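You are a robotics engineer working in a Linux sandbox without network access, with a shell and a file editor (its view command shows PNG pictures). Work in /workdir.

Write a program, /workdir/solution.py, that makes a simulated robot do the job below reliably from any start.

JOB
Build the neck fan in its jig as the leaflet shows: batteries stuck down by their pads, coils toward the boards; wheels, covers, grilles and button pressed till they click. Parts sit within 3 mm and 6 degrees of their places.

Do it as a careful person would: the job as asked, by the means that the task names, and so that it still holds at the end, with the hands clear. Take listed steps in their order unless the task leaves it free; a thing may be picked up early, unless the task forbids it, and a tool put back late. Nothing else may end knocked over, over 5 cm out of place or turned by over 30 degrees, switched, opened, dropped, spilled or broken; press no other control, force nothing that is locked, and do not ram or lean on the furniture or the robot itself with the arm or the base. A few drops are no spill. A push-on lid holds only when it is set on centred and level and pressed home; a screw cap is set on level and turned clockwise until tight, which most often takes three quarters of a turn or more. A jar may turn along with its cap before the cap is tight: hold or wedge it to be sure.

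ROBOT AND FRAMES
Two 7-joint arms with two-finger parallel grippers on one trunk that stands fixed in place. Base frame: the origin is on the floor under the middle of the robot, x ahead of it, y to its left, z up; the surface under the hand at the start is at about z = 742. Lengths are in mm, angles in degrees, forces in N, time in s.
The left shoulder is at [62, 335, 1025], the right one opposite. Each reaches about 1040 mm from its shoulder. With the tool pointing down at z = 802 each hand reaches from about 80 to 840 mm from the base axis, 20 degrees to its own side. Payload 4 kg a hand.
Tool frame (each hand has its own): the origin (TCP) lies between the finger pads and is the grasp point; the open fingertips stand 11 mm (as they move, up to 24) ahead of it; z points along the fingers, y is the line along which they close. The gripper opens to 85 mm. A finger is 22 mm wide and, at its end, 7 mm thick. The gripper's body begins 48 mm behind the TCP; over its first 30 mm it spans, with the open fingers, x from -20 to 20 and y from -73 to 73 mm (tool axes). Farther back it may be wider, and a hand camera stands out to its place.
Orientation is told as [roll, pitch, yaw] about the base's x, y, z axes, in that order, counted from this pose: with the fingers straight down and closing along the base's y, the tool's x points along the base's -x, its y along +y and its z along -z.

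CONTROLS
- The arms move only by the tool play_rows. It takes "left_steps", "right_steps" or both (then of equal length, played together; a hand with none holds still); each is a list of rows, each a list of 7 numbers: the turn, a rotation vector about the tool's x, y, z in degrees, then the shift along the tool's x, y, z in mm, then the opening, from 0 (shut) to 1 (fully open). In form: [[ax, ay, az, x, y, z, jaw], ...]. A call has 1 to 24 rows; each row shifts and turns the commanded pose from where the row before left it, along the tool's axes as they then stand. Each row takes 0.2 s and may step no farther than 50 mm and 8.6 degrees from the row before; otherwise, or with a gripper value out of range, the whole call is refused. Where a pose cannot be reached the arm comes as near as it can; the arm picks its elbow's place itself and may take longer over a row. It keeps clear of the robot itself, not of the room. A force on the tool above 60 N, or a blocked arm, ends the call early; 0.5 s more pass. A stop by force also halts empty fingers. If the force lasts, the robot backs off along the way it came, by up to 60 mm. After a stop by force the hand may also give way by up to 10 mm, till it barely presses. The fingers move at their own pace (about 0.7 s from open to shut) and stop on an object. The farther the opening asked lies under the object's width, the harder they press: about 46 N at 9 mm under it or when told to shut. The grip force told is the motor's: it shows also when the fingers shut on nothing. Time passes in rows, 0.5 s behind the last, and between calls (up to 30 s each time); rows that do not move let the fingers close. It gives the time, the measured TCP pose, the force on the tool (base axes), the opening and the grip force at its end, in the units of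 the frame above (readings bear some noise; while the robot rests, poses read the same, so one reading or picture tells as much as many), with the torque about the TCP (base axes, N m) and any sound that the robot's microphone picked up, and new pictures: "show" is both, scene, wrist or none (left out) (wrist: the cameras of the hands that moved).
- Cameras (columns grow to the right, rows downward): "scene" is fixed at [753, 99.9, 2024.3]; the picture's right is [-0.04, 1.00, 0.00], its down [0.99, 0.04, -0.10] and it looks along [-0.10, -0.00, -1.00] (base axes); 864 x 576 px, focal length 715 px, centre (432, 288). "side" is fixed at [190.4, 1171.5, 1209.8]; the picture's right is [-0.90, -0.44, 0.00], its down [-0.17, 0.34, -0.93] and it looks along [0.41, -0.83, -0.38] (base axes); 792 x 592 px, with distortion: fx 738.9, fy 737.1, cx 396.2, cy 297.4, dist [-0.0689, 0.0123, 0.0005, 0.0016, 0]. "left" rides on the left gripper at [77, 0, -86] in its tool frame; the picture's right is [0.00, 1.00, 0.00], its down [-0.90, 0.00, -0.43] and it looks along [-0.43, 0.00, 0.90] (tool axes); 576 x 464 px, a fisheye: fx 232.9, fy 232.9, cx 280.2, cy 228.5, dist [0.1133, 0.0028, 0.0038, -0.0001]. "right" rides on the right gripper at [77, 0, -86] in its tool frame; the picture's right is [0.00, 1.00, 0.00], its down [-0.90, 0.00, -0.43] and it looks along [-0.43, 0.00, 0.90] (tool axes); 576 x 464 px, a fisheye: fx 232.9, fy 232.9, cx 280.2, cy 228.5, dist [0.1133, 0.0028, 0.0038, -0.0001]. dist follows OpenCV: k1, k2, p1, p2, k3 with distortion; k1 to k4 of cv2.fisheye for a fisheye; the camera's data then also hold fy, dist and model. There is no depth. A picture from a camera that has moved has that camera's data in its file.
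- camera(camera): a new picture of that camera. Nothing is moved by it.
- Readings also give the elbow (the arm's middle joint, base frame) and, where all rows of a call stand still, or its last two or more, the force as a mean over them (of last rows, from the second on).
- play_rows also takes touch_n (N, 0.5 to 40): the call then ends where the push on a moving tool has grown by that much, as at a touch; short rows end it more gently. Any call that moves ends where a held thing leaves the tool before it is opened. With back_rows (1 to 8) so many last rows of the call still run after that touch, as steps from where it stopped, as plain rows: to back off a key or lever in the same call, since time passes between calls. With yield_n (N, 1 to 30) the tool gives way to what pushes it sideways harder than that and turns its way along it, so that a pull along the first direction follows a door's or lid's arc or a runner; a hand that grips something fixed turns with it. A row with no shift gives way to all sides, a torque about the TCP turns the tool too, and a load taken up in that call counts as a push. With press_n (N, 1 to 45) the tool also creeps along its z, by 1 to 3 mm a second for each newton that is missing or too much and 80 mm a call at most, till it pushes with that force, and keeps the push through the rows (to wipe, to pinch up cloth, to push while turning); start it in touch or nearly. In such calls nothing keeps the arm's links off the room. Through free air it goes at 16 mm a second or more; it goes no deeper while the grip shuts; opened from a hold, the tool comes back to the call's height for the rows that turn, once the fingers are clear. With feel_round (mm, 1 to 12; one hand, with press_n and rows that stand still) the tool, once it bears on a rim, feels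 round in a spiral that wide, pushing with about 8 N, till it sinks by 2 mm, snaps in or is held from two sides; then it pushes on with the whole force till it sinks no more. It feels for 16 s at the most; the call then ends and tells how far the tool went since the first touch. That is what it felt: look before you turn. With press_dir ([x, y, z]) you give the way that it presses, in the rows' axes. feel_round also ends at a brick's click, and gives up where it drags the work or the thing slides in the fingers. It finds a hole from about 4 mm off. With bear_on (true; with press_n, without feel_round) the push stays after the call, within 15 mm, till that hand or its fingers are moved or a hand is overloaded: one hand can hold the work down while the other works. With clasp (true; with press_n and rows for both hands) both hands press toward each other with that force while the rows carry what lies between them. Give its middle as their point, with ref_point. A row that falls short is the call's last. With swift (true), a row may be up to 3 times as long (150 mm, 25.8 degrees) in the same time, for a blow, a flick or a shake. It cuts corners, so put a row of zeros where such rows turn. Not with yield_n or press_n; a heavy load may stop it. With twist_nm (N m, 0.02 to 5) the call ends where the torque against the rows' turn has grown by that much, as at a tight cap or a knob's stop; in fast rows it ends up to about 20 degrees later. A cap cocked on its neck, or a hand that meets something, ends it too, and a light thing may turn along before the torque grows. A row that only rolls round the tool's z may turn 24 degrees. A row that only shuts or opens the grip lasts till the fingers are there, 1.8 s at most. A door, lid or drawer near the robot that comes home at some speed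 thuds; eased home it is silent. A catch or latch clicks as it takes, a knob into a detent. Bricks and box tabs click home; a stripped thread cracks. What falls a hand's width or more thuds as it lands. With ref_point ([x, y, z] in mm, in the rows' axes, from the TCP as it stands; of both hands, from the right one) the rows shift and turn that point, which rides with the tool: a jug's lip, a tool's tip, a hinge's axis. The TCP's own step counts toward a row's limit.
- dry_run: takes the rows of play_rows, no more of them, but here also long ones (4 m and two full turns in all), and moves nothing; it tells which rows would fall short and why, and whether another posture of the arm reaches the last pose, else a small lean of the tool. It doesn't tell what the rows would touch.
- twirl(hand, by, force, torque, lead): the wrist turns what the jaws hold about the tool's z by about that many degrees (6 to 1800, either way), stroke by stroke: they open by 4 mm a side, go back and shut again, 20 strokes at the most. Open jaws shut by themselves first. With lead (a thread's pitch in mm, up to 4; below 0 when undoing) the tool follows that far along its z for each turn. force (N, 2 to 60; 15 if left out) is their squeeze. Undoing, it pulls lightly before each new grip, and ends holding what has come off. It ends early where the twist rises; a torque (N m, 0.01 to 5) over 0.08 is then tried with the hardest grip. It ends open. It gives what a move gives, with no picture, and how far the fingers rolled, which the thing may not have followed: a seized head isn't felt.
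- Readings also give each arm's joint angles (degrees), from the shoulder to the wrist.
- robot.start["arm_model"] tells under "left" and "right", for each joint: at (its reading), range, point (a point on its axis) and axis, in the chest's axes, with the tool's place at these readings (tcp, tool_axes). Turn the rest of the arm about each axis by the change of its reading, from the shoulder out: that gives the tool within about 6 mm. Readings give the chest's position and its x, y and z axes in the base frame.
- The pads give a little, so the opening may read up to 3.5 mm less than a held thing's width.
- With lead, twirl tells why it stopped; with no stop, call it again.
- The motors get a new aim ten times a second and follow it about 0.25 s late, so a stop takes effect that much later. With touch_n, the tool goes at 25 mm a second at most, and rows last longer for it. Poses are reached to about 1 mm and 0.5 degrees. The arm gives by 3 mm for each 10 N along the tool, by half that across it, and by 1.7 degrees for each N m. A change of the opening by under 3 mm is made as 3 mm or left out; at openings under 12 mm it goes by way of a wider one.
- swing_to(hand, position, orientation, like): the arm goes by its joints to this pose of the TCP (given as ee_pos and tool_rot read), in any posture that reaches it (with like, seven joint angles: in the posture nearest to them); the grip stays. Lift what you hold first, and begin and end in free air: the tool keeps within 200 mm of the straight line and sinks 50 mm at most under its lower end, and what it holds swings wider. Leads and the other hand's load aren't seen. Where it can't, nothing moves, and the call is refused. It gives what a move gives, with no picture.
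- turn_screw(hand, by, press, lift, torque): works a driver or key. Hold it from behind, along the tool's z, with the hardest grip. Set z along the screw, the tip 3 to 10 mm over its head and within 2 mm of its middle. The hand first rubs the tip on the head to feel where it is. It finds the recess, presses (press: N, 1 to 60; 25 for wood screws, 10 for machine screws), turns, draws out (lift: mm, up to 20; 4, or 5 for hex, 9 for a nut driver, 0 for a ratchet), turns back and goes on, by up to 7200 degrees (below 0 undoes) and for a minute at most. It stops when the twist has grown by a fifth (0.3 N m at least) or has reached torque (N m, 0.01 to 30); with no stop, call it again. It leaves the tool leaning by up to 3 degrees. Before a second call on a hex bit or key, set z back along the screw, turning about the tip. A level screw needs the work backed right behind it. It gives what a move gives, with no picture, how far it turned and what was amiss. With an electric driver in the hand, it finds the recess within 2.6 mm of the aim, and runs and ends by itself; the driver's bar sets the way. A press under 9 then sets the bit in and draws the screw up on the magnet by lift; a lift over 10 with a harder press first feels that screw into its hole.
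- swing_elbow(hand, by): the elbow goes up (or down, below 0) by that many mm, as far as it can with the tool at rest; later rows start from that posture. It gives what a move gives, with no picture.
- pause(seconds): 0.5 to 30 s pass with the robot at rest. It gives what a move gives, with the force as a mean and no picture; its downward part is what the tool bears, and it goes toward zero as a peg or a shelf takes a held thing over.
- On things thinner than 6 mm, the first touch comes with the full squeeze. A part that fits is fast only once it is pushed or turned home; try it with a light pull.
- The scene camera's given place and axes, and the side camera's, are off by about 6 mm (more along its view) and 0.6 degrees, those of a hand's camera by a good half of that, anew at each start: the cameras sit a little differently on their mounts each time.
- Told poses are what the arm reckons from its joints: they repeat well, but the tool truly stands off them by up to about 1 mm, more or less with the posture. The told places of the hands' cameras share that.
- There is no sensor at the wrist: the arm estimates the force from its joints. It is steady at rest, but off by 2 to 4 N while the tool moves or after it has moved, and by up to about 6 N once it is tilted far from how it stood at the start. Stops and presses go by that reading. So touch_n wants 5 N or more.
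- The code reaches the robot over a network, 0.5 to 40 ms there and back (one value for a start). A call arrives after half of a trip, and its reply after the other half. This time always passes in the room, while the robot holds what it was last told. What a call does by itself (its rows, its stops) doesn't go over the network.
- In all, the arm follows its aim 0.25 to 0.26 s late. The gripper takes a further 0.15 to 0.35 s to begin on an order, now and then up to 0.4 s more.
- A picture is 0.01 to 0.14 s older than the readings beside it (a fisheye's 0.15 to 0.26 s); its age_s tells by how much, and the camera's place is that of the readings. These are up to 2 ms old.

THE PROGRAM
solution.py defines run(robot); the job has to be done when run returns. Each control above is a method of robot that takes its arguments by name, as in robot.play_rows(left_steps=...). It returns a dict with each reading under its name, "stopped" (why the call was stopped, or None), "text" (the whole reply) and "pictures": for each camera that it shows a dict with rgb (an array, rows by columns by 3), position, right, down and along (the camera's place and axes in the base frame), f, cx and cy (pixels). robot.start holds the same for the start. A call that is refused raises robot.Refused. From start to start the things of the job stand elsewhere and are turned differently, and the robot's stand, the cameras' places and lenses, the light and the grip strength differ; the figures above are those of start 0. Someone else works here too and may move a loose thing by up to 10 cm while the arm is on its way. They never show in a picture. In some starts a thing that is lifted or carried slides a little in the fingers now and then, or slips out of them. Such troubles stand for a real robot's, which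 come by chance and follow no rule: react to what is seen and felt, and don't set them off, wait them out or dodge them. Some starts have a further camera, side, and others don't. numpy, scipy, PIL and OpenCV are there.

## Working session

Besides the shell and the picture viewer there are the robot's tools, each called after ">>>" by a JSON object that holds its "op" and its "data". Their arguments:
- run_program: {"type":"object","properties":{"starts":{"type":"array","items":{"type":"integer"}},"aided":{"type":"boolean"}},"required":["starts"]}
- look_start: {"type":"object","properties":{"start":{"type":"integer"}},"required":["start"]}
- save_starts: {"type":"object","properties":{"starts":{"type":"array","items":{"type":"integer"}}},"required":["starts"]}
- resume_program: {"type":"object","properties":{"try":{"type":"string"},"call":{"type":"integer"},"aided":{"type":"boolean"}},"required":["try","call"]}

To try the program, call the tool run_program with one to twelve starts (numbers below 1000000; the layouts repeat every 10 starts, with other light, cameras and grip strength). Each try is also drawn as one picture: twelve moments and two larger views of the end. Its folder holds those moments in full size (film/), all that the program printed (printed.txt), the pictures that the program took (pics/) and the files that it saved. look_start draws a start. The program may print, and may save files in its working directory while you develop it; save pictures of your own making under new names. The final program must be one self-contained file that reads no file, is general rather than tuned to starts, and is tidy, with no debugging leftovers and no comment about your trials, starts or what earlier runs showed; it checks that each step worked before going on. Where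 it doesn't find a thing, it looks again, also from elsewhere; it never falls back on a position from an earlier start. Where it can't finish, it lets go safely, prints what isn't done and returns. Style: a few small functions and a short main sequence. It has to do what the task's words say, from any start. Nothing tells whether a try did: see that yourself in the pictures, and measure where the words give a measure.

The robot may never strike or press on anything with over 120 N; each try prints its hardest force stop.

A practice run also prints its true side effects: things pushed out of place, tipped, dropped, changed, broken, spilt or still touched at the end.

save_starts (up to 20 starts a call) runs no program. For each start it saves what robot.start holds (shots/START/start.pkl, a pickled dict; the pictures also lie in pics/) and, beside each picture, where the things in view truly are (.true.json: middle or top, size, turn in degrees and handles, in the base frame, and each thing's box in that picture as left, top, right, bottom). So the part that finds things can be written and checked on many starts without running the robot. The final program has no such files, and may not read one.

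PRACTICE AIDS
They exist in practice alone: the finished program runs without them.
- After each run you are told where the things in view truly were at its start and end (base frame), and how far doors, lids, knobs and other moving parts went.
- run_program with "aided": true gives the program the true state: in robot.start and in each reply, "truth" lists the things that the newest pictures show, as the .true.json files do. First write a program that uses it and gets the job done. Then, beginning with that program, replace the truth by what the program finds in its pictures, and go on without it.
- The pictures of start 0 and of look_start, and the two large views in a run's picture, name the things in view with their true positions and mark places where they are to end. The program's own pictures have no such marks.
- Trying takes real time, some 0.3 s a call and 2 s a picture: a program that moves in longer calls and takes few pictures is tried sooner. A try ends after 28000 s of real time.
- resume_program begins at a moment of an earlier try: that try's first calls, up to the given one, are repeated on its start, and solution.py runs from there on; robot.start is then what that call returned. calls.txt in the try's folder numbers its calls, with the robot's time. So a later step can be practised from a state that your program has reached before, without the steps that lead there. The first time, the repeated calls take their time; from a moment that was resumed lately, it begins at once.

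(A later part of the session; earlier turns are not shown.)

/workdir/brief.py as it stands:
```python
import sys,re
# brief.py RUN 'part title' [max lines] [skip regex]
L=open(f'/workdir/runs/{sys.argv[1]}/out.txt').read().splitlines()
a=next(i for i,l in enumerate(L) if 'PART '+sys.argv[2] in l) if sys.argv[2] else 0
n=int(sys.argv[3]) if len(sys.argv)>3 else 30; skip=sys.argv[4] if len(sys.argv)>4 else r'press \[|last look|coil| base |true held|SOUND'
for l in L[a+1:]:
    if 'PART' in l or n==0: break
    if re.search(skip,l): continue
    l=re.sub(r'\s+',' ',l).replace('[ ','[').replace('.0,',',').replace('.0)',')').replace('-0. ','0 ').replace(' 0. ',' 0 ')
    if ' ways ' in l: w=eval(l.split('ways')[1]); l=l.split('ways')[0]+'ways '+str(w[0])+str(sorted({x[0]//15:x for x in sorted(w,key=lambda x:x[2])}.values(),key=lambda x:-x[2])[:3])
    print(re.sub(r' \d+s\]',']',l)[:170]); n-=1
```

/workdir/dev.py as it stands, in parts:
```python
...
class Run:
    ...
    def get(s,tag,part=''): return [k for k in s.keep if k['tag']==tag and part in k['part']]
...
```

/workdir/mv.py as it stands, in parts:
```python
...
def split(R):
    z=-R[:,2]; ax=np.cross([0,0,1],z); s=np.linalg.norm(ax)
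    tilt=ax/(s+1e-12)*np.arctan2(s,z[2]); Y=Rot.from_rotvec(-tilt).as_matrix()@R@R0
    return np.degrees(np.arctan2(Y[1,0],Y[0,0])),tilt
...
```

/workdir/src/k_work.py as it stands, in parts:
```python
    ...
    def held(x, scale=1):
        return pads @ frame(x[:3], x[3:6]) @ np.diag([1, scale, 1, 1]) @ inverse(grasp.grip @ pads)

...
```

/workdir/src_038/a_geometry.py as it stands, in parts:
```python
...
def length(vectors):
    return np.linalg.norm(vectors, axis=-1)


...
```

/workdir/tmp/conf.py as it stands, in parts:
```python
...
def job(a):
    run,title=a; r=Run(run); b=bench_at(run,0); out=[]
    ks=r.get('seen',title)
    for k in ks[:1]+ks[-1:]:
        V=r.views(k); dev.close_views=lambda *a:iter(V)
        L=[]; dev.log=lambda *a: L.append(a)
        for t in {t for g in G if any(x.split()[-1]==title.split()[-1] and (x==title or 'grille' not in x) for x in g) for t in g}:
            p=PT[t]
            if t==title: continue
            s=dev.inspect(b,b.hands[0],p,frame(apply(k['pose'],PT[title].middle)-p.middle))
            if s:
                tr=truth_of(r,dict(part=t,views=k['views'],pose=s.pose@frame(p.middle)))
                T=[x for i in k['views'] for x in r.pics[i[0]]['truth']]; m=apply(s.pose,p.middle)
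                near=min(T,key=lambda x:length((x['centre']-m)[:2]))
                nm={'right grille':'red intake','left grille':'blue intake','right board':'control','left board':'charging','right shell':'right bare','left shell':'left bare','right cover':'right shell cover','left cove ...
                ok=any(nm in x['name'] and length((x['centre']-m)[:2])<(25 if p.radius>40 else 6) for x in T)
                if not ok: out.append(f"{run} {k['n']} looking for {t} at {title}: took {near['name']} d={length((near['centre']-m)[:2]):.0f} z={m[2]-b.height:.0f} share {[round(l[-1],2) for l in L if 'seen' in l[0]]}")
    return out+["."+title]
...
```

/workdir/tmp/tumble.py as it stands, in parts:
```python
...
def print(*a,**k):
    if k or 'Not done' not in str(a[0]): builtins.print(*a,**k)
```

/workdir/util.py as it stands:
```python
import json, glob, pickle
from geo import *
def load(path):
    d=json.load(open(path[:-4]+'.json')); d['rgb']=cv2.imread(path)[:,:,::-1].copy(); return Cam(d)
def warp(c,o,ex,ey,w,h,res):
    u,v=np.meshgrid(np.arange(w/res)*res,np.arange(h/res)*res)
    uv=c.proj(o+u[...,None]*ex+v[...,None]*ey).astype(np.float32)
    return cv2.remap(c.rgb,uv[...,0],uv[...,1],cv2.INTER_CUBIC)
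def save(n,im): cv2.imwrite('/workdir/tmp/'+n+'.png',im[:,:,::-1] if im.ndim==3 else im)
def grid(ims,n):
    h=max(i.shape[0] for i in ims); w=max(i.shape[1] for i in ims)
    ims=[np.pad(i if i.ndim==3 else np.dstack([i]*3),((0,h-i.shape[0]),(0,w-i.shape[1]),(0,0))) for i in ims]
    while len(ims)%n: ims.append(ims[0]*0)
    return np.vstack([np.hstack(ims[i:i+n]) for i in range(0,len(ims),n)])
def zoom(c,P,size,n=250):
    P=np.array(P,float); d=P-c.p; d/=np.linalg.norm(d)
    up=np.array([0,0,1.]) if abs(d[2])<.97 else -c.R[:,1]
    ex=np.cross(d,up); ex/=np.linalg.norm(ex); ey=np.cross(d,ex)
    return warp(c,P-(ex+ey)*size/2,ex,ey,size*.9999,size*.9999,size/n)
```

```bash
cd /workdir && grep TURNED runs/050_*/out.txt | sed 's/runs.050_start//; s/\.0\([],\ ]\)/\1/g' | cut -c1-210; echo; python3 brief.py 050_start1065 'left cover' 40 'last look|coil|true held'; python3 - <<'EOF'
from dev import *
r=Run('050_start1065'); last=None
for p in r.pics:
    T=p.get('truth') or []
    o=[(t['name'][-5:],[int(x) for x in t['centre']],int(t['yaw']),t['tilt']) for t in T if ('plate' in t['name'] or 'wheel' in t['name']) and length(np.subtract(t['centre'],(513,236,765)))<25 or 'left bare' in t['name']]
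    if o!=last and p['n']>450 and len(o)>2: print(p['n'],o); last=o
EOF
```

```text
1010/out.txt:[757 1292s]     TURNED charging board [471, 68, 772] -46 0 [473, 67, 774] -162 0 play_rows {'left_steps': (array([ 47.91, 152.64,  58.04]), 0.03529411764705882)}
1010/out.txt:[758 1295s]     TURNED charging board [471, 68, 750] -46 0 [474, 67, 750] -162 0 play_rows {'left_steps': (array([-10.76,  -0.06,  24.02]), 0.03529411764705882), 'touch_n': 6}
1010/out.txt:[799 1354s]     TURNED charging board [472, 68, 781] -46 0 [475, 66, 780] -162 0 play_rows {'left_steps': (array([  0.04,   0.07, -30.  ]), 0.0)}
1020/out.txt:[748 1317s]     TURNED charging board [489, 53, 772] -78 0 [489, 50, 770] 177 0 play_rows {'left_steps': (array([ 37.31, 154.38,  62.84]), 0.03529411764705882)}
1020/out.txt:[749 1320s]     TURNED charging board [487, 53, 750] -78 0 [489, 51, 750] 177 0 play_rows {'left_steps': (array([-13.74,   1.  ,  20.03]), 0.03529411764705882), 'touch_n': 6}
1020/out.txt:[769 1349s]     TURNED charging board [488, 52, 780] -78 0 [489, 51, 780] 177 0 play_rows {'left_steps': (array([ -0.08,   0.  , -30.  ]), 0.0)}
1037/out.txt:[1134 1898s]     TURNED control board [679, -57, 776] -89 0 [678, -54, 773] -84 0 play_rows {'right_steps': (array([-0.05,  0.05, 10.9 ]), 0.047058823529411764), 'touch_n': 7}
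1058/out.txt:[799 1369s]     TURNED control board [688, 76, 771] -85 0 [688, 76, 771] -83 0 play_rows {'left_steps': (array([-0.47, -1.69, -7.76]), 0.07058823529411765)}
1065/out.txt:[783 1335s]     TURNED charging board [638, 234, 758] -89 0 [637, 234, 758] -86 0 play_rows {'left_steps': (array([ 0.,  0., -0.]), 0.10588235294117647)}
1065/out.txt:[971 1642s]     TURNED charging board [637, 234, 758] -86 0 [637, 235, 758] -90 0 play_rows {'right_steps': (array([-3.65, -0.02, 11.34]), 0.5), 'touch_n': 7}
1065/out.txt:[975 1648s]     TURNED window plate [513, 236, 767] -179 0 [514, 234, 768] 179 0 play_rows {'right_steps': (array([-3.55, -0.6 , 11.2 ]), 0.5), 'touch_n': 7}
1065/out.txt:[975 1648s]     TURNED charging board [637, 235, 758] -90 0 [637, 232, 758] -94 0 play_rows {'right_steps': (array([-3.55, -0.6 , 11.2 ]), 0.5), 'touch_n': 7}
1065/out.txt:[979 1652s]     TURNED window plate [514, 234, 768] 179 0 [516, 236, 768] 171 0 play_rows {'right_steps': (array([-3.02, -0.46, 11.05]), 0.5), 'touch_n': 7}
1065/out.txt:[979 1652s]     TURNED charging board [637, 232, 758] -94 0 [639, 233, 758] -89 0 play_rows {'right_steps': (array([-3.02, -0.46, 11.05]), 0.5), 'touch_n': 7}
1065/out.txt:[981 1655s]     TURNED window plate [516, 236, 768] 171 0 [514, 236, 768] 169 0 play_rows {'right_steps': (array([-3.71,  0.04, 10.9 ]), 0.5), 'touch_n': 7}
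1065/out.txt:[987 1662s]     TURNED charging board [639, 233, 758] -89 0 [637, 233, 758] -94 0 play_rows {'right_steps': (array([-2.52, -0.03, 10.77]), 0.5), 'touch_n': 7}
1065/out.txt:[989 1664s]     TURNED charging board [637, 233, 758] -94 0 [640, 233, 758] -89 0 play_rows {'right_steps': (array([-3.6 , -1.35, 11.06]), 0.5), 'touch_n': 7}
1065/out.txt:[991 1667s]     TURNED window plate [514, 236, 768] 169 0 [513, 237, 768] 171 0 play_rows {'right_steps': (array([-3.82, -0.02, 11.38]), 0.5), 'touch_n': 7}
1065/out.txt:[991 1667s]     TURNED charging board [640, 233, 758] -89 0 [638, 234, 758] -91 0 play_rows {'right_steps': (array([-3.82, -0.02, 11.38]), 0.5), 'touch_n': 7}
23/out.txt:[448 762s]     TURNED window plate [571, -148, 790] -170 0 [572, -148, 791] -177 1 play_rows {'right_steps': (array([ 0.48,  0.35, 19.8 ]), 0.047058823529411764)}
23/out.txt:[454 767s]     TURNED window plate [572, -147, 782] -169 0 [573, -148, 781] -177 0 play_rows {'right_steps': (array([-0.08, -0.08, 11.6 ]), 0.047058823529411764), 'touch_n': 7}

[896] spots left cover [(0.81, 536, 478, 731), (0.33, 518, 238, 731), (0.28, 516, 88, 731), (0.25, 656, 82, 731)]
[905] seen left cover left [534.6 480.74 0.92 0 0. -163.53] 1.0
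[905] grasp left turn None pitch 0 cost 57.17 57.51 [17.8 431.98 755.78 0 0 -1.33]
[915] grip 51.5 41.4 [0.51 -0.28 0.22 -0.2 0.3 -0.09] [-0.8 0.6 0.1]
[919] set down [410.4 -15.03 731.47 0 0 110.06] [-0.14 -0.28 1.07] [20.1 46.8 -31.3 108. 39.5 36.7 -6.1]
[930] seen left cover left [410.07 -14.82 0.29 0 0. 109.88] 1.0
[930] grasp right turn 0 pitch 16 cost 3.06 19.66 [48.94 499.24 758.89 13.98 -7.77 60.94]
[942] seen left cover right [409.43 -15.61 0.73 0 0 109.76] 1.0
[954] grip 51.2 40.7 [0.03 -0.29 -0.06 0.1 -0.1 -0.01] [2. 1.2 -2.1]
[961] held [0.67 0.11 0.12 0.02 -2.82 0.4 0 0.1 ] 0.95
[961] base [0.85 0.25 0 0 0. -0.32] 1.0
[965] lower [0 0] [0.5 0.12 1.9 ] [-3. 0.1 0.3]
[967] lower [0.8 0 ] [0.9 1.02 2. ] [-0.8 0.7 -0.2]
[969] lower [0.4 0.69] [0.5 0.02 2.1 ] [-1.9 0.5 0.5]
[971] TURNED charging board [637, 234, 758.0] -86.0 0 [637, 235, 758.0] -90.0 0 play_rows {'right_steps': (array([-3.65, -0.02, 11.34]), 0.5), 'touch_n': 7}
[971] lower [-0.4 0.69] [-1. 0.12 2. ] [-1.1 0.9 -1.3]
[973] lower [-0.8 0 ] [-0.5 1.02 1.9 ] [-1.4 -0.3 0.1]
[975] TURNED window plate [513, 236, 767.0] -179.0 0 [514, 234, 768.0] 179.0 0 play_rows {'right_steps': (array([-3.55, -0.6 , 11.2 ]), 0.5), 'touch_n': 7}
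[975] TURNED charging board [637, 235, 758.0] -90.0 0 [637, 232, 758.0] -94.0 0 play_rows {'right_steps': (array([-3.55, -0.6 , 11.2 ]), 0.5), 'touch_n': 7}
[975] lower [-0.4 -0.69] [-0.1 -0.28 2.2 ] [-1.8 2.1 1.4]
[977] lower [0.4 -0.69] [0.5 -0.58 2.1 ] [0.4 1.2 1. ]
[979] TURNED window plate [514, 234, 768.0] 179.0 0 [516, 236, 768.0] 171.0 0 play_rows {'right_steps': (array([-3.02, -0.46, 11.05]), 0.5), 'touch_n': 7}
[979] TURNED charging board [637, 232, 758.0] -94.0 0 [639, 233, 758.0] -89.0 0 play_rows {'right_steps': (array([-3.02, -0.46, 11.05]), 0.5), 'touch_n': 7}
[979] lower [1.39 0.8 ] [0.8 0.52 2.1 ] [2.9 1.6 1.1]
[981] TURNED window plate [516, 236, 768.0] 171.0 0 [514, 236, 768.0] 169.0 0 play_rows {'right_steps': (array([-3.71, 0.04, 10.9 ]), 0.5), 'touch_n': 7}
[981] lower [0. 1.6] [1. 1.22 2.1 ] [-0.1 0.2 -1.2]
[983] lower [-1.39 0.8 ] [-1.2 0.32 2.2 ] [0. 0.8 -0.6]
[985] lower [-1.39 -0.8 ] [-1.3 -0.28 2.2 ] [1.6 1.9 -1.1]
[987] TURNED charging board [639, 233, 758.0] -89.0 0 [637, 233, 758.0] -94.0 0 play_rows {'right_steps': (array([-2.52, -0.03, 10.77]), 0.5), 'touch_n': 7}
[987] lower [0 -1.6] [-0.2 -0.88 2. ] [-0.7 0.9 -0.1]
[989] TURNED charging board [637, 233, 758.0] -94.0 0 [640, 233, 758.0] -89.0 0 play_rows {'right_steps': (array([-3.6 , -1.35, 11.06]), 0.5), 'touch_n': 7}
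[989] lower [1.39 -0.8 ] [1.3 -0.98 1.9 ] [-0.4 0.8 -1.1]
[991] TURNED window plate [514, 236, 768.0] 169.0 0 [513, 237, 768.0] 171.0 0 play_rows {'right_steps': (array([-3.82, -0.02, 11.38]), 0.5), 'touch_n': 7}
[991] TURNED charging board [640, 233, 758.0] -89.0 0 [638, 234, 758.0] -91.0 0 play_rows {'right_steps': (array([-3.82, -0.02, 11.38]), 0.5), 'touch_n': 7}
[991] lower [0 0] [0.3 0.32 1.9 ] [-2.6 0.5 6. ]
[1004] seen left cover left [513.97 235.32 32.06 0 0 0.64] 0.93
[1004] base [0. 0 0 0 0 0.] 0.0
[1004] CHECK left cover [-0.23 -0.39 1.5 0 0. 0.4 ] rise 1.51 [-82.59 74.87 19.88 0 0 0.3 ]
[1006] press [-0.07 -0.3 -0.97] [-0.4 0.1 0.9]
[1007] press [0.33 -0.3 -1.17] [-2.1 0.6 7.3]
499 [('shell', [583, 231, 754], -90, 0), ('plate', [513, 236, 777], -180, 0), ('wheel', [513, 236, 755], 87, 0)]
509 [('shell', [583, 231, 754], -90, 0), ('plate', [513, 236, 768], -179, 0), ('wheel', [513, 236, 755], 87, 0)]
674 [('shell', [582, 231, 754], -89, 0), ('plate', [513, 236, 768], -179, 0), ('wheel', [513, 236, 755], 87, 0)]
787 [('shell', [582, 230, 754], -89, 0), ('plate', [513, 235, 768], -179, 0), ('wheel', [513, 235, 755], 87, 0)]
827 [('shell', [583, 230, 754], -90, 0), ('plate', [514, 235, 768], -179, 0), ('wheel', [514, 235, 755], 87, 0)]
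998 [('shell', [583, 230, 754], -90, 0), ('plate', [513, 237, 768], 171, 0), ('wheel', [513, 237, 755], 66, 0)]
1015 [('shell', [583, 231, 754], -90, 0), ('plate', [513, 237, 768], 171, 0), ('wheel', [513, 237, 755], 66, 0)]
1201 [('shell', [583, 230, 754], -90, 0), ('plate', [513, 237, 768], 171, 0), ('wheel', [513, 236, 755], 66, 0)]
```

```bash
cd /workdir && python3 - <<'EOF'
import glob,re,numpy as np,collections
R=collections.defaultdict(list)
for f in sorted(glob.glob('runs/03[568]*/out.txt')+glob.glob('runs/050*/out.txt')):
    cur=None
    for l in open(f):
        if 'PART' in l: part=l.split('PART')[1].strip()
        if ' grasp ' in l: pitch=l.split('pitch')[1].split()[0]; cur=None
        if '   held' in l and 'true' not in l: held=[float(x) for x in re.findall(r'-?[\d.]+',l.split('held')[1])]
        if ' lower ' in l:
            v=[float(x) for x in re.findall(r'-?[\d.]+',l.split('lower')[1])]
            if cur is None: cur=dict(run=f[5:-8].replace('_start','_'),part=part,pitch=pitch,tilt=held[4],h=[],hop=0,rise=None); R[part.split()[-1]].append(cur)
            cur['h'].append(v[4])
        if 'TURNED' in l and cur and cur['rise'] is None: cur['hop']+=1
        if 'CHECK' in l and cur and cur['rise'] is None: cur['rise']=float(l.split('rise')[1].split()[0])
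for k,L in R.items():
    print(k,len(L),'first',np.percentile([c['h'][0] for c in L],[0,10,50,90,100]).round(1),'multi',sum(len(c['h'])>1 for c in L))
    for c in [c for c in L if len(c['h'])>1][:14]: print('    ',c['run'],c['part'][0],'p',c['pitch'],'tilt',c['tilt'],c['h'] if len(c['h'])<7 else f"{len(c['h'])}x {c['h'][0]} min {min(c['h'])} max {max(c['h'])} last {c['h'][-1]}",'rise',c['rise'],'hop'*(c['hop']>0))
L=[c for c in R['cover']]
print([(c['pitch'],c['tilt'],c['h'][0]) for c in L if abs(c['tilt'])>.8 or c['pitch']!='0'])
EOF
python3 brief.py 050_start1037 'right button' 14 'last look|coil|true held|spots'
```

```text
shell 80 first [-0.2  0.   0.4  0.7  1.1] multi 3
     035_53 l p 8 tilt 0.07 [1.13, 0.93, 1.03, 1.03, 0.63] rise 0.76 
     036_68 l p 8 tilt 0.28 [0.93, 0.83] rise 0.89 
     038_77 l p 0 tilt -0.37 [0.96, 0.96, 1.06, 0.76] rise 0.19 
motor 78 first [-1.4 -1.  -0.6 -0.   1.4] multi 1
     050_1007 r p 0 tilt 0.0 14x 1.35 min 0.95 max 1.35 last 0.95 rise -1.0 
plate 82 first [-1.1 -0.5  0.   0.5  0.7] multi 0
board 80 first [-0.9 -0.3  0.2  0.6  2.9] multi 2
     035_54 r p 0 tilt -0.06 [0.98, 0.68] rise 0.63 
     050_1037 r p 0 tilt -0.08 14x 2.86 min 2.06 max 2.86 last 2.06 rise 0.57 
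band 41 first [-1.8 -0.5 -0.1  0.5  5.3] multi 2
     038_79 n p 16 tilt 2.02 11x 0.95 min 0.85 max 1.45 last 0.85 rise 0.2 hop
     050_1058 n p 0 tilt 1.83 13x 5.33 min 4.93 max 5.43 last 4.93 rise None hop
cover 81 first [0.5 0.8 1.1 1.5 2.9] multi 2
     038_77 l p 0 tilt -0.26 14x 2.86 min 1.96 max 2.86 last 2.36 rise 5.72 hop
     050_1065 l p 16 tilt -2.82 14x 1.9 min 1.9 max 2.2 last 1.9 rise 1.51 hop
button 40 first [-0.5  0.1  0.5  1.2  1.8] multi 0
grille 80 first [0.3 0.7 1.1 1.5 1.8] multi 0
[('8', 0.65, 0.48), ('-16', 0.2, 0.99), ('-8', 0.2, 0.92), ('16', 0.05, 1.7), ('8', 0.34, 1.34), ('-16', -0.09, 1.12), ('8', 0.04, 0.78), ('-16', -0.19, 1.31), ('16', -0.31, 1.25), ('8', 0.29, 0.85), ('-16', 0.21, 1.35), ('8', 0.19, 0.83), ('-8', 0.36, 0.91), ('8', 0.53, 1.25), ('-16', -0.25, 1.51), ('8', -0.03, 1.19), ('-16', -0.24, 0.84), ('16', -2.82, 1.9), ('-8', 0.22, 1.07)]
[1117] seen right button right [697.63 -385.25 -0.28 0 0 0 ] 1.0
[1117] grasp right turn 0 pitch 0 cost 1.16 1.81 [-4.95 640.02 774.44 0 0 4.95]
[1125] grip 12.8 47.9 [-0.32 0.14 0.03 0.2 0.2 -0.1 ] [-2. 0.5 1.2]
[1129] held [-0.85 0.87 0 0 -0.02 0 -0.02 -0.32] 0.77
[1129] base [0.48 -0.33 0 0. 0 0.06] 0.77
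[1134] TURNED control board [679, -57, 776.0] -89.0 0 [678, -54, 773.0] -84.0 0 play_rows {'right_steps': (array([-0.05, 0.05, 10.9 ]), 0.047058823529411764), 'touch_n': 
[1134] lower [0 0] [0.03 0.39 -0.51] [-0.6 1.8 6.7]
[1145] seen right button right [679.64 -57.07 45.71 0 0. 1.26] 0.97
[1145] base [0.38 1.12 -0.12 0 0 -0.27] 0.89
[1145] CHECK right button [-0.1 -0.04 0.2 0 0 0.27] rise 0.2 [41.41 -72.38 33.71 0 0 0.12]
[1147] press [0.06 -0.43 0.73] [3.3 0.9 1.3]
[1148] press [0.36 -0.33 0.53] [1.7 0.2 6.4]
[1149] press [1.36 0.17 0.43] [-0.4 -1.7 12.1]
[1150] press [1.56 0.07 0.33] [-1.8 -1.9 15.8]
```

```bash
cd /workdir && python3 brief.py 050_start1037 'right board' 40 'coil|spots'; python3 - <<'EOF'
from dev import *
r=Run('050_start1037'); last=None
for p in r.pics:
    T=p.get('truth') or []
    o=[(t['name'][-5:],[int(x) for x in t['centre']],int(t['yaw']),t['tilt']) for t in T if 'control' in t['name'] or 'right bare' in t['name']]
    if o!=last and p['n']>450 and len(o)>1: print(p['n'],o); last=o
EOF
python3 brief.py 038_start77 'left cover' 60 'last look|coil|true held|spots|press \[' | cut -c1-120; python3 brief.py 050_start1058 'neck band' 60 'last look|coil|true held|spots|press \[|lower .[^0]|lower .0\.[0-9]' | cut -c1-120
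```

```text
[816] seen right board right [688.33 -435.95 0.6 0 0 -160.72] 0.79
[816] grasp right turn 0 pitch 0 cost 3.38 4.53 [-9.91 633.46 774.81 0 0 -60.81]
[819] last look [0.23 -0.1 0.03 0 0 -0.09] 0.75
[823] true held control board [-3.12 -5.4 23.62] 0
[824] grip 8.4 35.8 [-0.16 -0.21 0.24 0.2 -0.2 0.19] [-0.7 2.6 0.4]
[826] true held control board [-0.48 -6.49 24.09] 0
[829] held [0.27 0.19 -0.01 0 -0.08 0.15 -0.01 0.22] 0.81
[829] base [0.61 -0.14 -0.07 0 0. 0.01] 0.95
[831] true held control board [0.59 -5.89 25.8 ] 0
[834] lower [0 0] [0.17 0.32 2.86] [-1.7 0.6 1.8]
[836] lower [0.8 0 ] [1.07 0.22 2.86] [-0.5 1.5 0.5]
[838] lower [0.4 0.69] [0.97 0.72 2.76] [-1.8 0.6 0.3]
[840] lower [-0.4 0.69] [-1.23 1.02 2.36] [-0.9 1.1 0.2]
[842] lower [-0.8 0 ] [-0.73 -0.38 2.56] [0. 0.8 2.1]
[844] lower [-0.4 -0.69] [-0.43 0.02 2.46] [-2.8 0.7 -1.3]
[846] lower [0.4 -0.69] [0.97 -1.08 2.46] [-1.8 3.7 0.9]
[848] lower [1.39 0.8 ] [1.67 0.72 2.36] [0.2 0.1 1.6]
[850] lower [0. 1.6] [-0.33 1.32 2.46] [-1.6 1.1 2.4]
[852] lower [-1.39 0.8 ] [-1.73 0.72 2.26] [-2.2 1.3 2.7]
[854] lower [-1.39 -0.8 ] [-0.63 -0.48 2.36] [0.2 0.8 1. ]
[856] lower [0 -1.6] [-0.23 -1.18 2.06] [-1.1 1.6 -0.2]
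[858] lower [1.39 -0.8 ] [0.97 -1.28 2.06] [-0.7 2.2 1.5]
[860] lower [0 -1.6] [0.57 -1.18 2.06] [0.1 0.5 0.8]
[871] seen right board right [681. -58.41 22.69 0 0. 1.55] 0.92
[871] base [1.21 0.21 -0.06 0 0 -0.07] 0.93
[871] CHECK right board [-0.27 -0.82 0.57 -0.01 0.01 0.54] rise 0.57 [42.74 -73.75 10.69 0 0 0.41]
451 [('shell', [624, -54, 769], -89, 0), ('board', [688, -434, 751], 110, 0)]
683 [('shell', [623, -54, 769], -89, 0), ('board', [688, -434, 751], 110, 0)]
709 [('shell', [624, -55, 769], -89, 0), ('board', [688, -434, 751], 110, 0)]
728 [('shell', [623, -54, 769], -89, 0), ('board', [688, -434, 751], 110, 0)]
829 [('shell', [623, -54, 769], -89, 0), ('board', [677, -56, 783], -89, 0)]
865 [('shell', [625, -54, 769], -89, 0), ('board', [680, -57, 773], -88, 0)]
981 [('shell', [623, -54, 769], -89, 0), ('board', [678, -57, 773], -88, 0)]
1139 [('shell', [624, -53, 769], -89, 0), ('board', [678, -54, 773], -84, 0)]
1157 [('shell', [624, -54, 769], -88, 0), ('board', [678, -55, 773], -83, 0)]
1216 [('shell', [623, -54, 769], -88, 0), ('board', [678, -55, 773], -84, 0)]
[989] seen left cover left [513.62 303.73 0.57 0 0 21.33] 1.0
[989] grasp left turn 0 pitch 0 cost 0.43 0.5 [-0.25 515.1 772.49 0 0 21.58]
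[999] grip 51.6 39.5 [-0.39 -0.21 -0.07 0 -0.1 -0.07] [-0.5 -1.2 0.9]
[1006] held [1.09 0.15 0.04 0.01 -0.26 0.08 -0.01 0.09] 0.68
[1006] base [0.19 0.32 -0.01 0 0 -0.49] 0.98
[1010] lower [0 0] True [1.02 -0.3 2.86] [0.1 -2.7 0.1]
[1012] lower [0.8 0 ] True [0.22 0.1 2.86] [-0.8 -1.7 2.6]
[1014] lower [0.4 0.69] True [0.72 0.5 2.66] [-0.1 -2.3 1.4]
[1016] lower [-0.4 0.69] True [-0.68 1. 2.56] [0.4 -0.5 1.1]
[1018] lower [-0.8 0 ] True [-0.48 -0.4 2.36] [-0.1 -0.2 1.2]
[1020] lower [-0.4 -0.69] True [-0.38 -0.4 2.46] [-1. -2.2 1. ]
[1022] lower [0.4 -0.69] True [0.62 -1.3 2.26] [-0.2 -1.4 -1. ]
[1024] lower [1.39 0.8 ] True [1.72 0.8 2.56] [0. -2. -1.9]
[1026] TURNED charging board [676, 89, 774.0] -89.0 0 [675, 89, 773.0] -91.0 0 play_rows {'left_steps': (array([0.47, 0.
[1026] lower [0. 1.6] True [-0.28 1.4 2.46] [-0.1 -1.6 0.9]
[1028] lower [-1.39 0.8 ] True [-1.48 1.1 2.26] [-2. -1.1 0.8]
[1030] lower [-1.39 -0.8 ] True [-1.68 -1.1 1.96] [-1. -1.8 0.2]
[1032] lower [0 -1.6] True [0.02 -1.1 2.16] [0.9 -1. 1.2]
[1034] lower [1.39 -0.8 ] True [1.72 -1.3 2.06] [-0.4 -0.7 -0.3]
[1036] lower [-1.39 -0.8 ] True [-1.38 -0.4 2.36] [-0.3 -1.3 1.8]
[1047] seen left cover left [540.69 88.9 35.26 0.04 1.91 0.78] 0.9
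[1047] base [0.13 0.26 -0.02 0 0 0.16] 1.0
[1047] CHECK left cover [-10.29 -0.11 4.77 0.05 1.91 -0.43] rise 5.72 [-92.95 75.84 23.24 0.04 1.91 -0.6 ]
[1047] grasp left turn 0 pitch 0 cost 0.42 0.86 [-23.69 597.85 804.97 -0.75 1.75 24.47]
[1055] grip 51.6 39.4 [-0.08 -0.24 -0.34 0.35 -0.09 -0.14] [-0.8 -3.4 0.3]
[1062] held [0.13 0.18 0.04 -0.01 0.2 0.25 0 0.08] 0.96
[1062] base [0.16 -0.35 0 0 0 0.15] 0.99
[1067] lower [0 0] True [0.73 -0.63 1.02] [-2.7 -2.2 0.7]
[1078] seen left cover left [551.13 89.23 32.01 0 0 1.43] 0.89
[1078] base [0 0 0. 0 0 0.] 0.0
[1078] CHECK left cover [-0.01 0.35 1.52 0 0. 0.07] rise 1.53 [-82.5 75.92 19.99 0 0 0.05]
[1084] SOUND ['heard: snap'] [('heard', 'snap')]
[1095] seen left cover left [550.82 88.96 30.61 0 0 1.43] 0.89
[1095] base [0 0 0. 0 0 0.] 0.0
[1095] CHECK left cover [-0.33 0.08 0.13 0 0. 0.07] rise 0.13 [-82.82 75.66 18.59 0 0 0.05]
[765] seen neck band left [680.94 639.88 -0.22 0 0 -44.79] 0.99
[765] grasp left turn 0 pitch 0 cost 3.47 5.11 [23.51 707.51 770.99 0 0 21.7 ]
[773] grip 15.1 43.9 [0.36 0.02 0.37 0.1 -0.2 0.01] [-0.4 -0.9 2.6]
[778] held [0.88 0.67 0.01 0 1.83 1.3 0.01 -0.14] 0.7
[782] lower [0 0] [-1.14 -0.24 5.33] [-1.6 0 2.7]
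[798] lower [0. 1.6] [0.26 1.26 5.23] [-1.8 -1. 2.3]
[799] TURNED control board [688, 76, 771.0] -85.0 0 [688, 76, 771.0] -83.0 0 play_rows {'left_steps': (array([-0.47, -1.
[806] TROUBLE it does not go into its seat
[810] set down [680.94 639.88 744.93 0 0 -44.79] [-0.7 -0.63 5.75] [-25.3 74.7 -7.3 24.8 6.5 82.3 -24.6]
[821] seen neck band left [679.56 639.86 -0.12 0 0 -43.09] 0.98
[821] grasp left turn 0 pitch 0 cost 3.47 5.12 [23.59 707.3 771.09 0 0 23.32]
[830] grip 15.1 43.7 [0 -0.16 -0.41 0 -0.1 -0.35] [-1.7 -0.3 0.3]
[835] held [-0.56 0.31 0 0 2.17 1.51 0.01 0.05] 0.71
[839] lower [0 0] [0.66 -0.38 -0.08] [0.6 0.1 2.1]
[850] seen neck band left [707.23 151.01 18. 0 0 6.66] 0.82
[850] CHECK neck band [-0.22 0.44 0.2 0 0 0.98] rise 0.2 [68.58 0.44 6.7 0 0 0.98]
```

```bash
cd /workdir && ls runs | tail -5 && grep -n "heights\[shift\]" src/k_work.py && cat build.sh && sed -n '/^def lower/,/^def /p' src/k_work.py
```

```text
050_start1065
050_start1089
050_start23
050_start84
050_start87
136:        heights[shift] = proud(shift)
137:        if heights[shift] < 0.9:
#!/bin/sh
# build.sh            debug build;  build.sh resume RUN N  debug build from checkpoint N;  build.sh final
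cd /workdir
if [ "$1" = final ]; then cat src/*.py | grep -v '#dbg' > solution.py
else cat src/*.py dbg.py > solution.py
  if [ "$1" = resume ]; then sed -i "s|^RESUME=None|RESUME='/workdir/runs/$2/cp$3.pkl'|" solution.py; python3 -c "import pickle;print('call',pickle.load(open('/workdir/runs/$2/cp$3.pkl','rb'))['n'])"; shift 3; fi
  for f in "$@"; do cat $f >> solution.py; done
fi
python3 lint.py && wc -l solution.py
def lower(hand, part, seated):
    """Lowers the part into its seat, trying a little to each side while it bears on something."""
    def proud(shift):
        hand.go(raised(hand.aim, max(seated[2, 3] + part.entry + 1 - hand.aim[2, 3], 0)),
                flat(*shift, part.entry + 1) @ seated)
        hand.touches(flat(*shift, part.stop - 7) @ seated, force=7)
        log('  lower', np.array(shift), (hand.pose - seated)[:3, 3], hand.read("ft_force"))  #dbg
        return hand.pose[2, 3] - seated[2, 3] - part.stop

    if hand.touches(raised(seated, part.entry + 2), force=10):
        raise Trouble("something is in its way")
    if part.drop:
        return hand.settle(raised(seated, part.drop))
    hand.settle(raised(seated, part.entry + 1))
    heights = {}
    for shift in SHIFTS:
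        heights[shift] = proud(shift)
        if heights[shift] < 0.9:
            return None
    if min(heights.values()) > 2.5 or not any(proud(shift) < min(heights.values()) + 0.5
                                              for shift in sorted(heights, key=heights.get)[:3] * 2):
        raise Trouble("it does not go into its seat")


def set_in(bench, grasp):
```

```bash
cd /workdir && sed -i 's/if heights\[shift\] < 0.9:/if heights[shift] < 1.45:/' src/k_work.py && ./build.sh final && awk 'length>120' solution.py | wc -l && grep -n "heights\[shift\] <" solution.py && grep -nE "log\(|dbg|truth|open\(" solution.py; md5sum solution.py
```

```text
1432 solution.py
0
1306:        if heights[shift] < 1.45:
973:        grain = abs(np.diff(np.log(along(side, np.arange(-18, 18, 0.7))[..., 2] + 1))).mean(axis=1)
c833c145a1432bf21196e9ecfa9d0f94  solution.py
```

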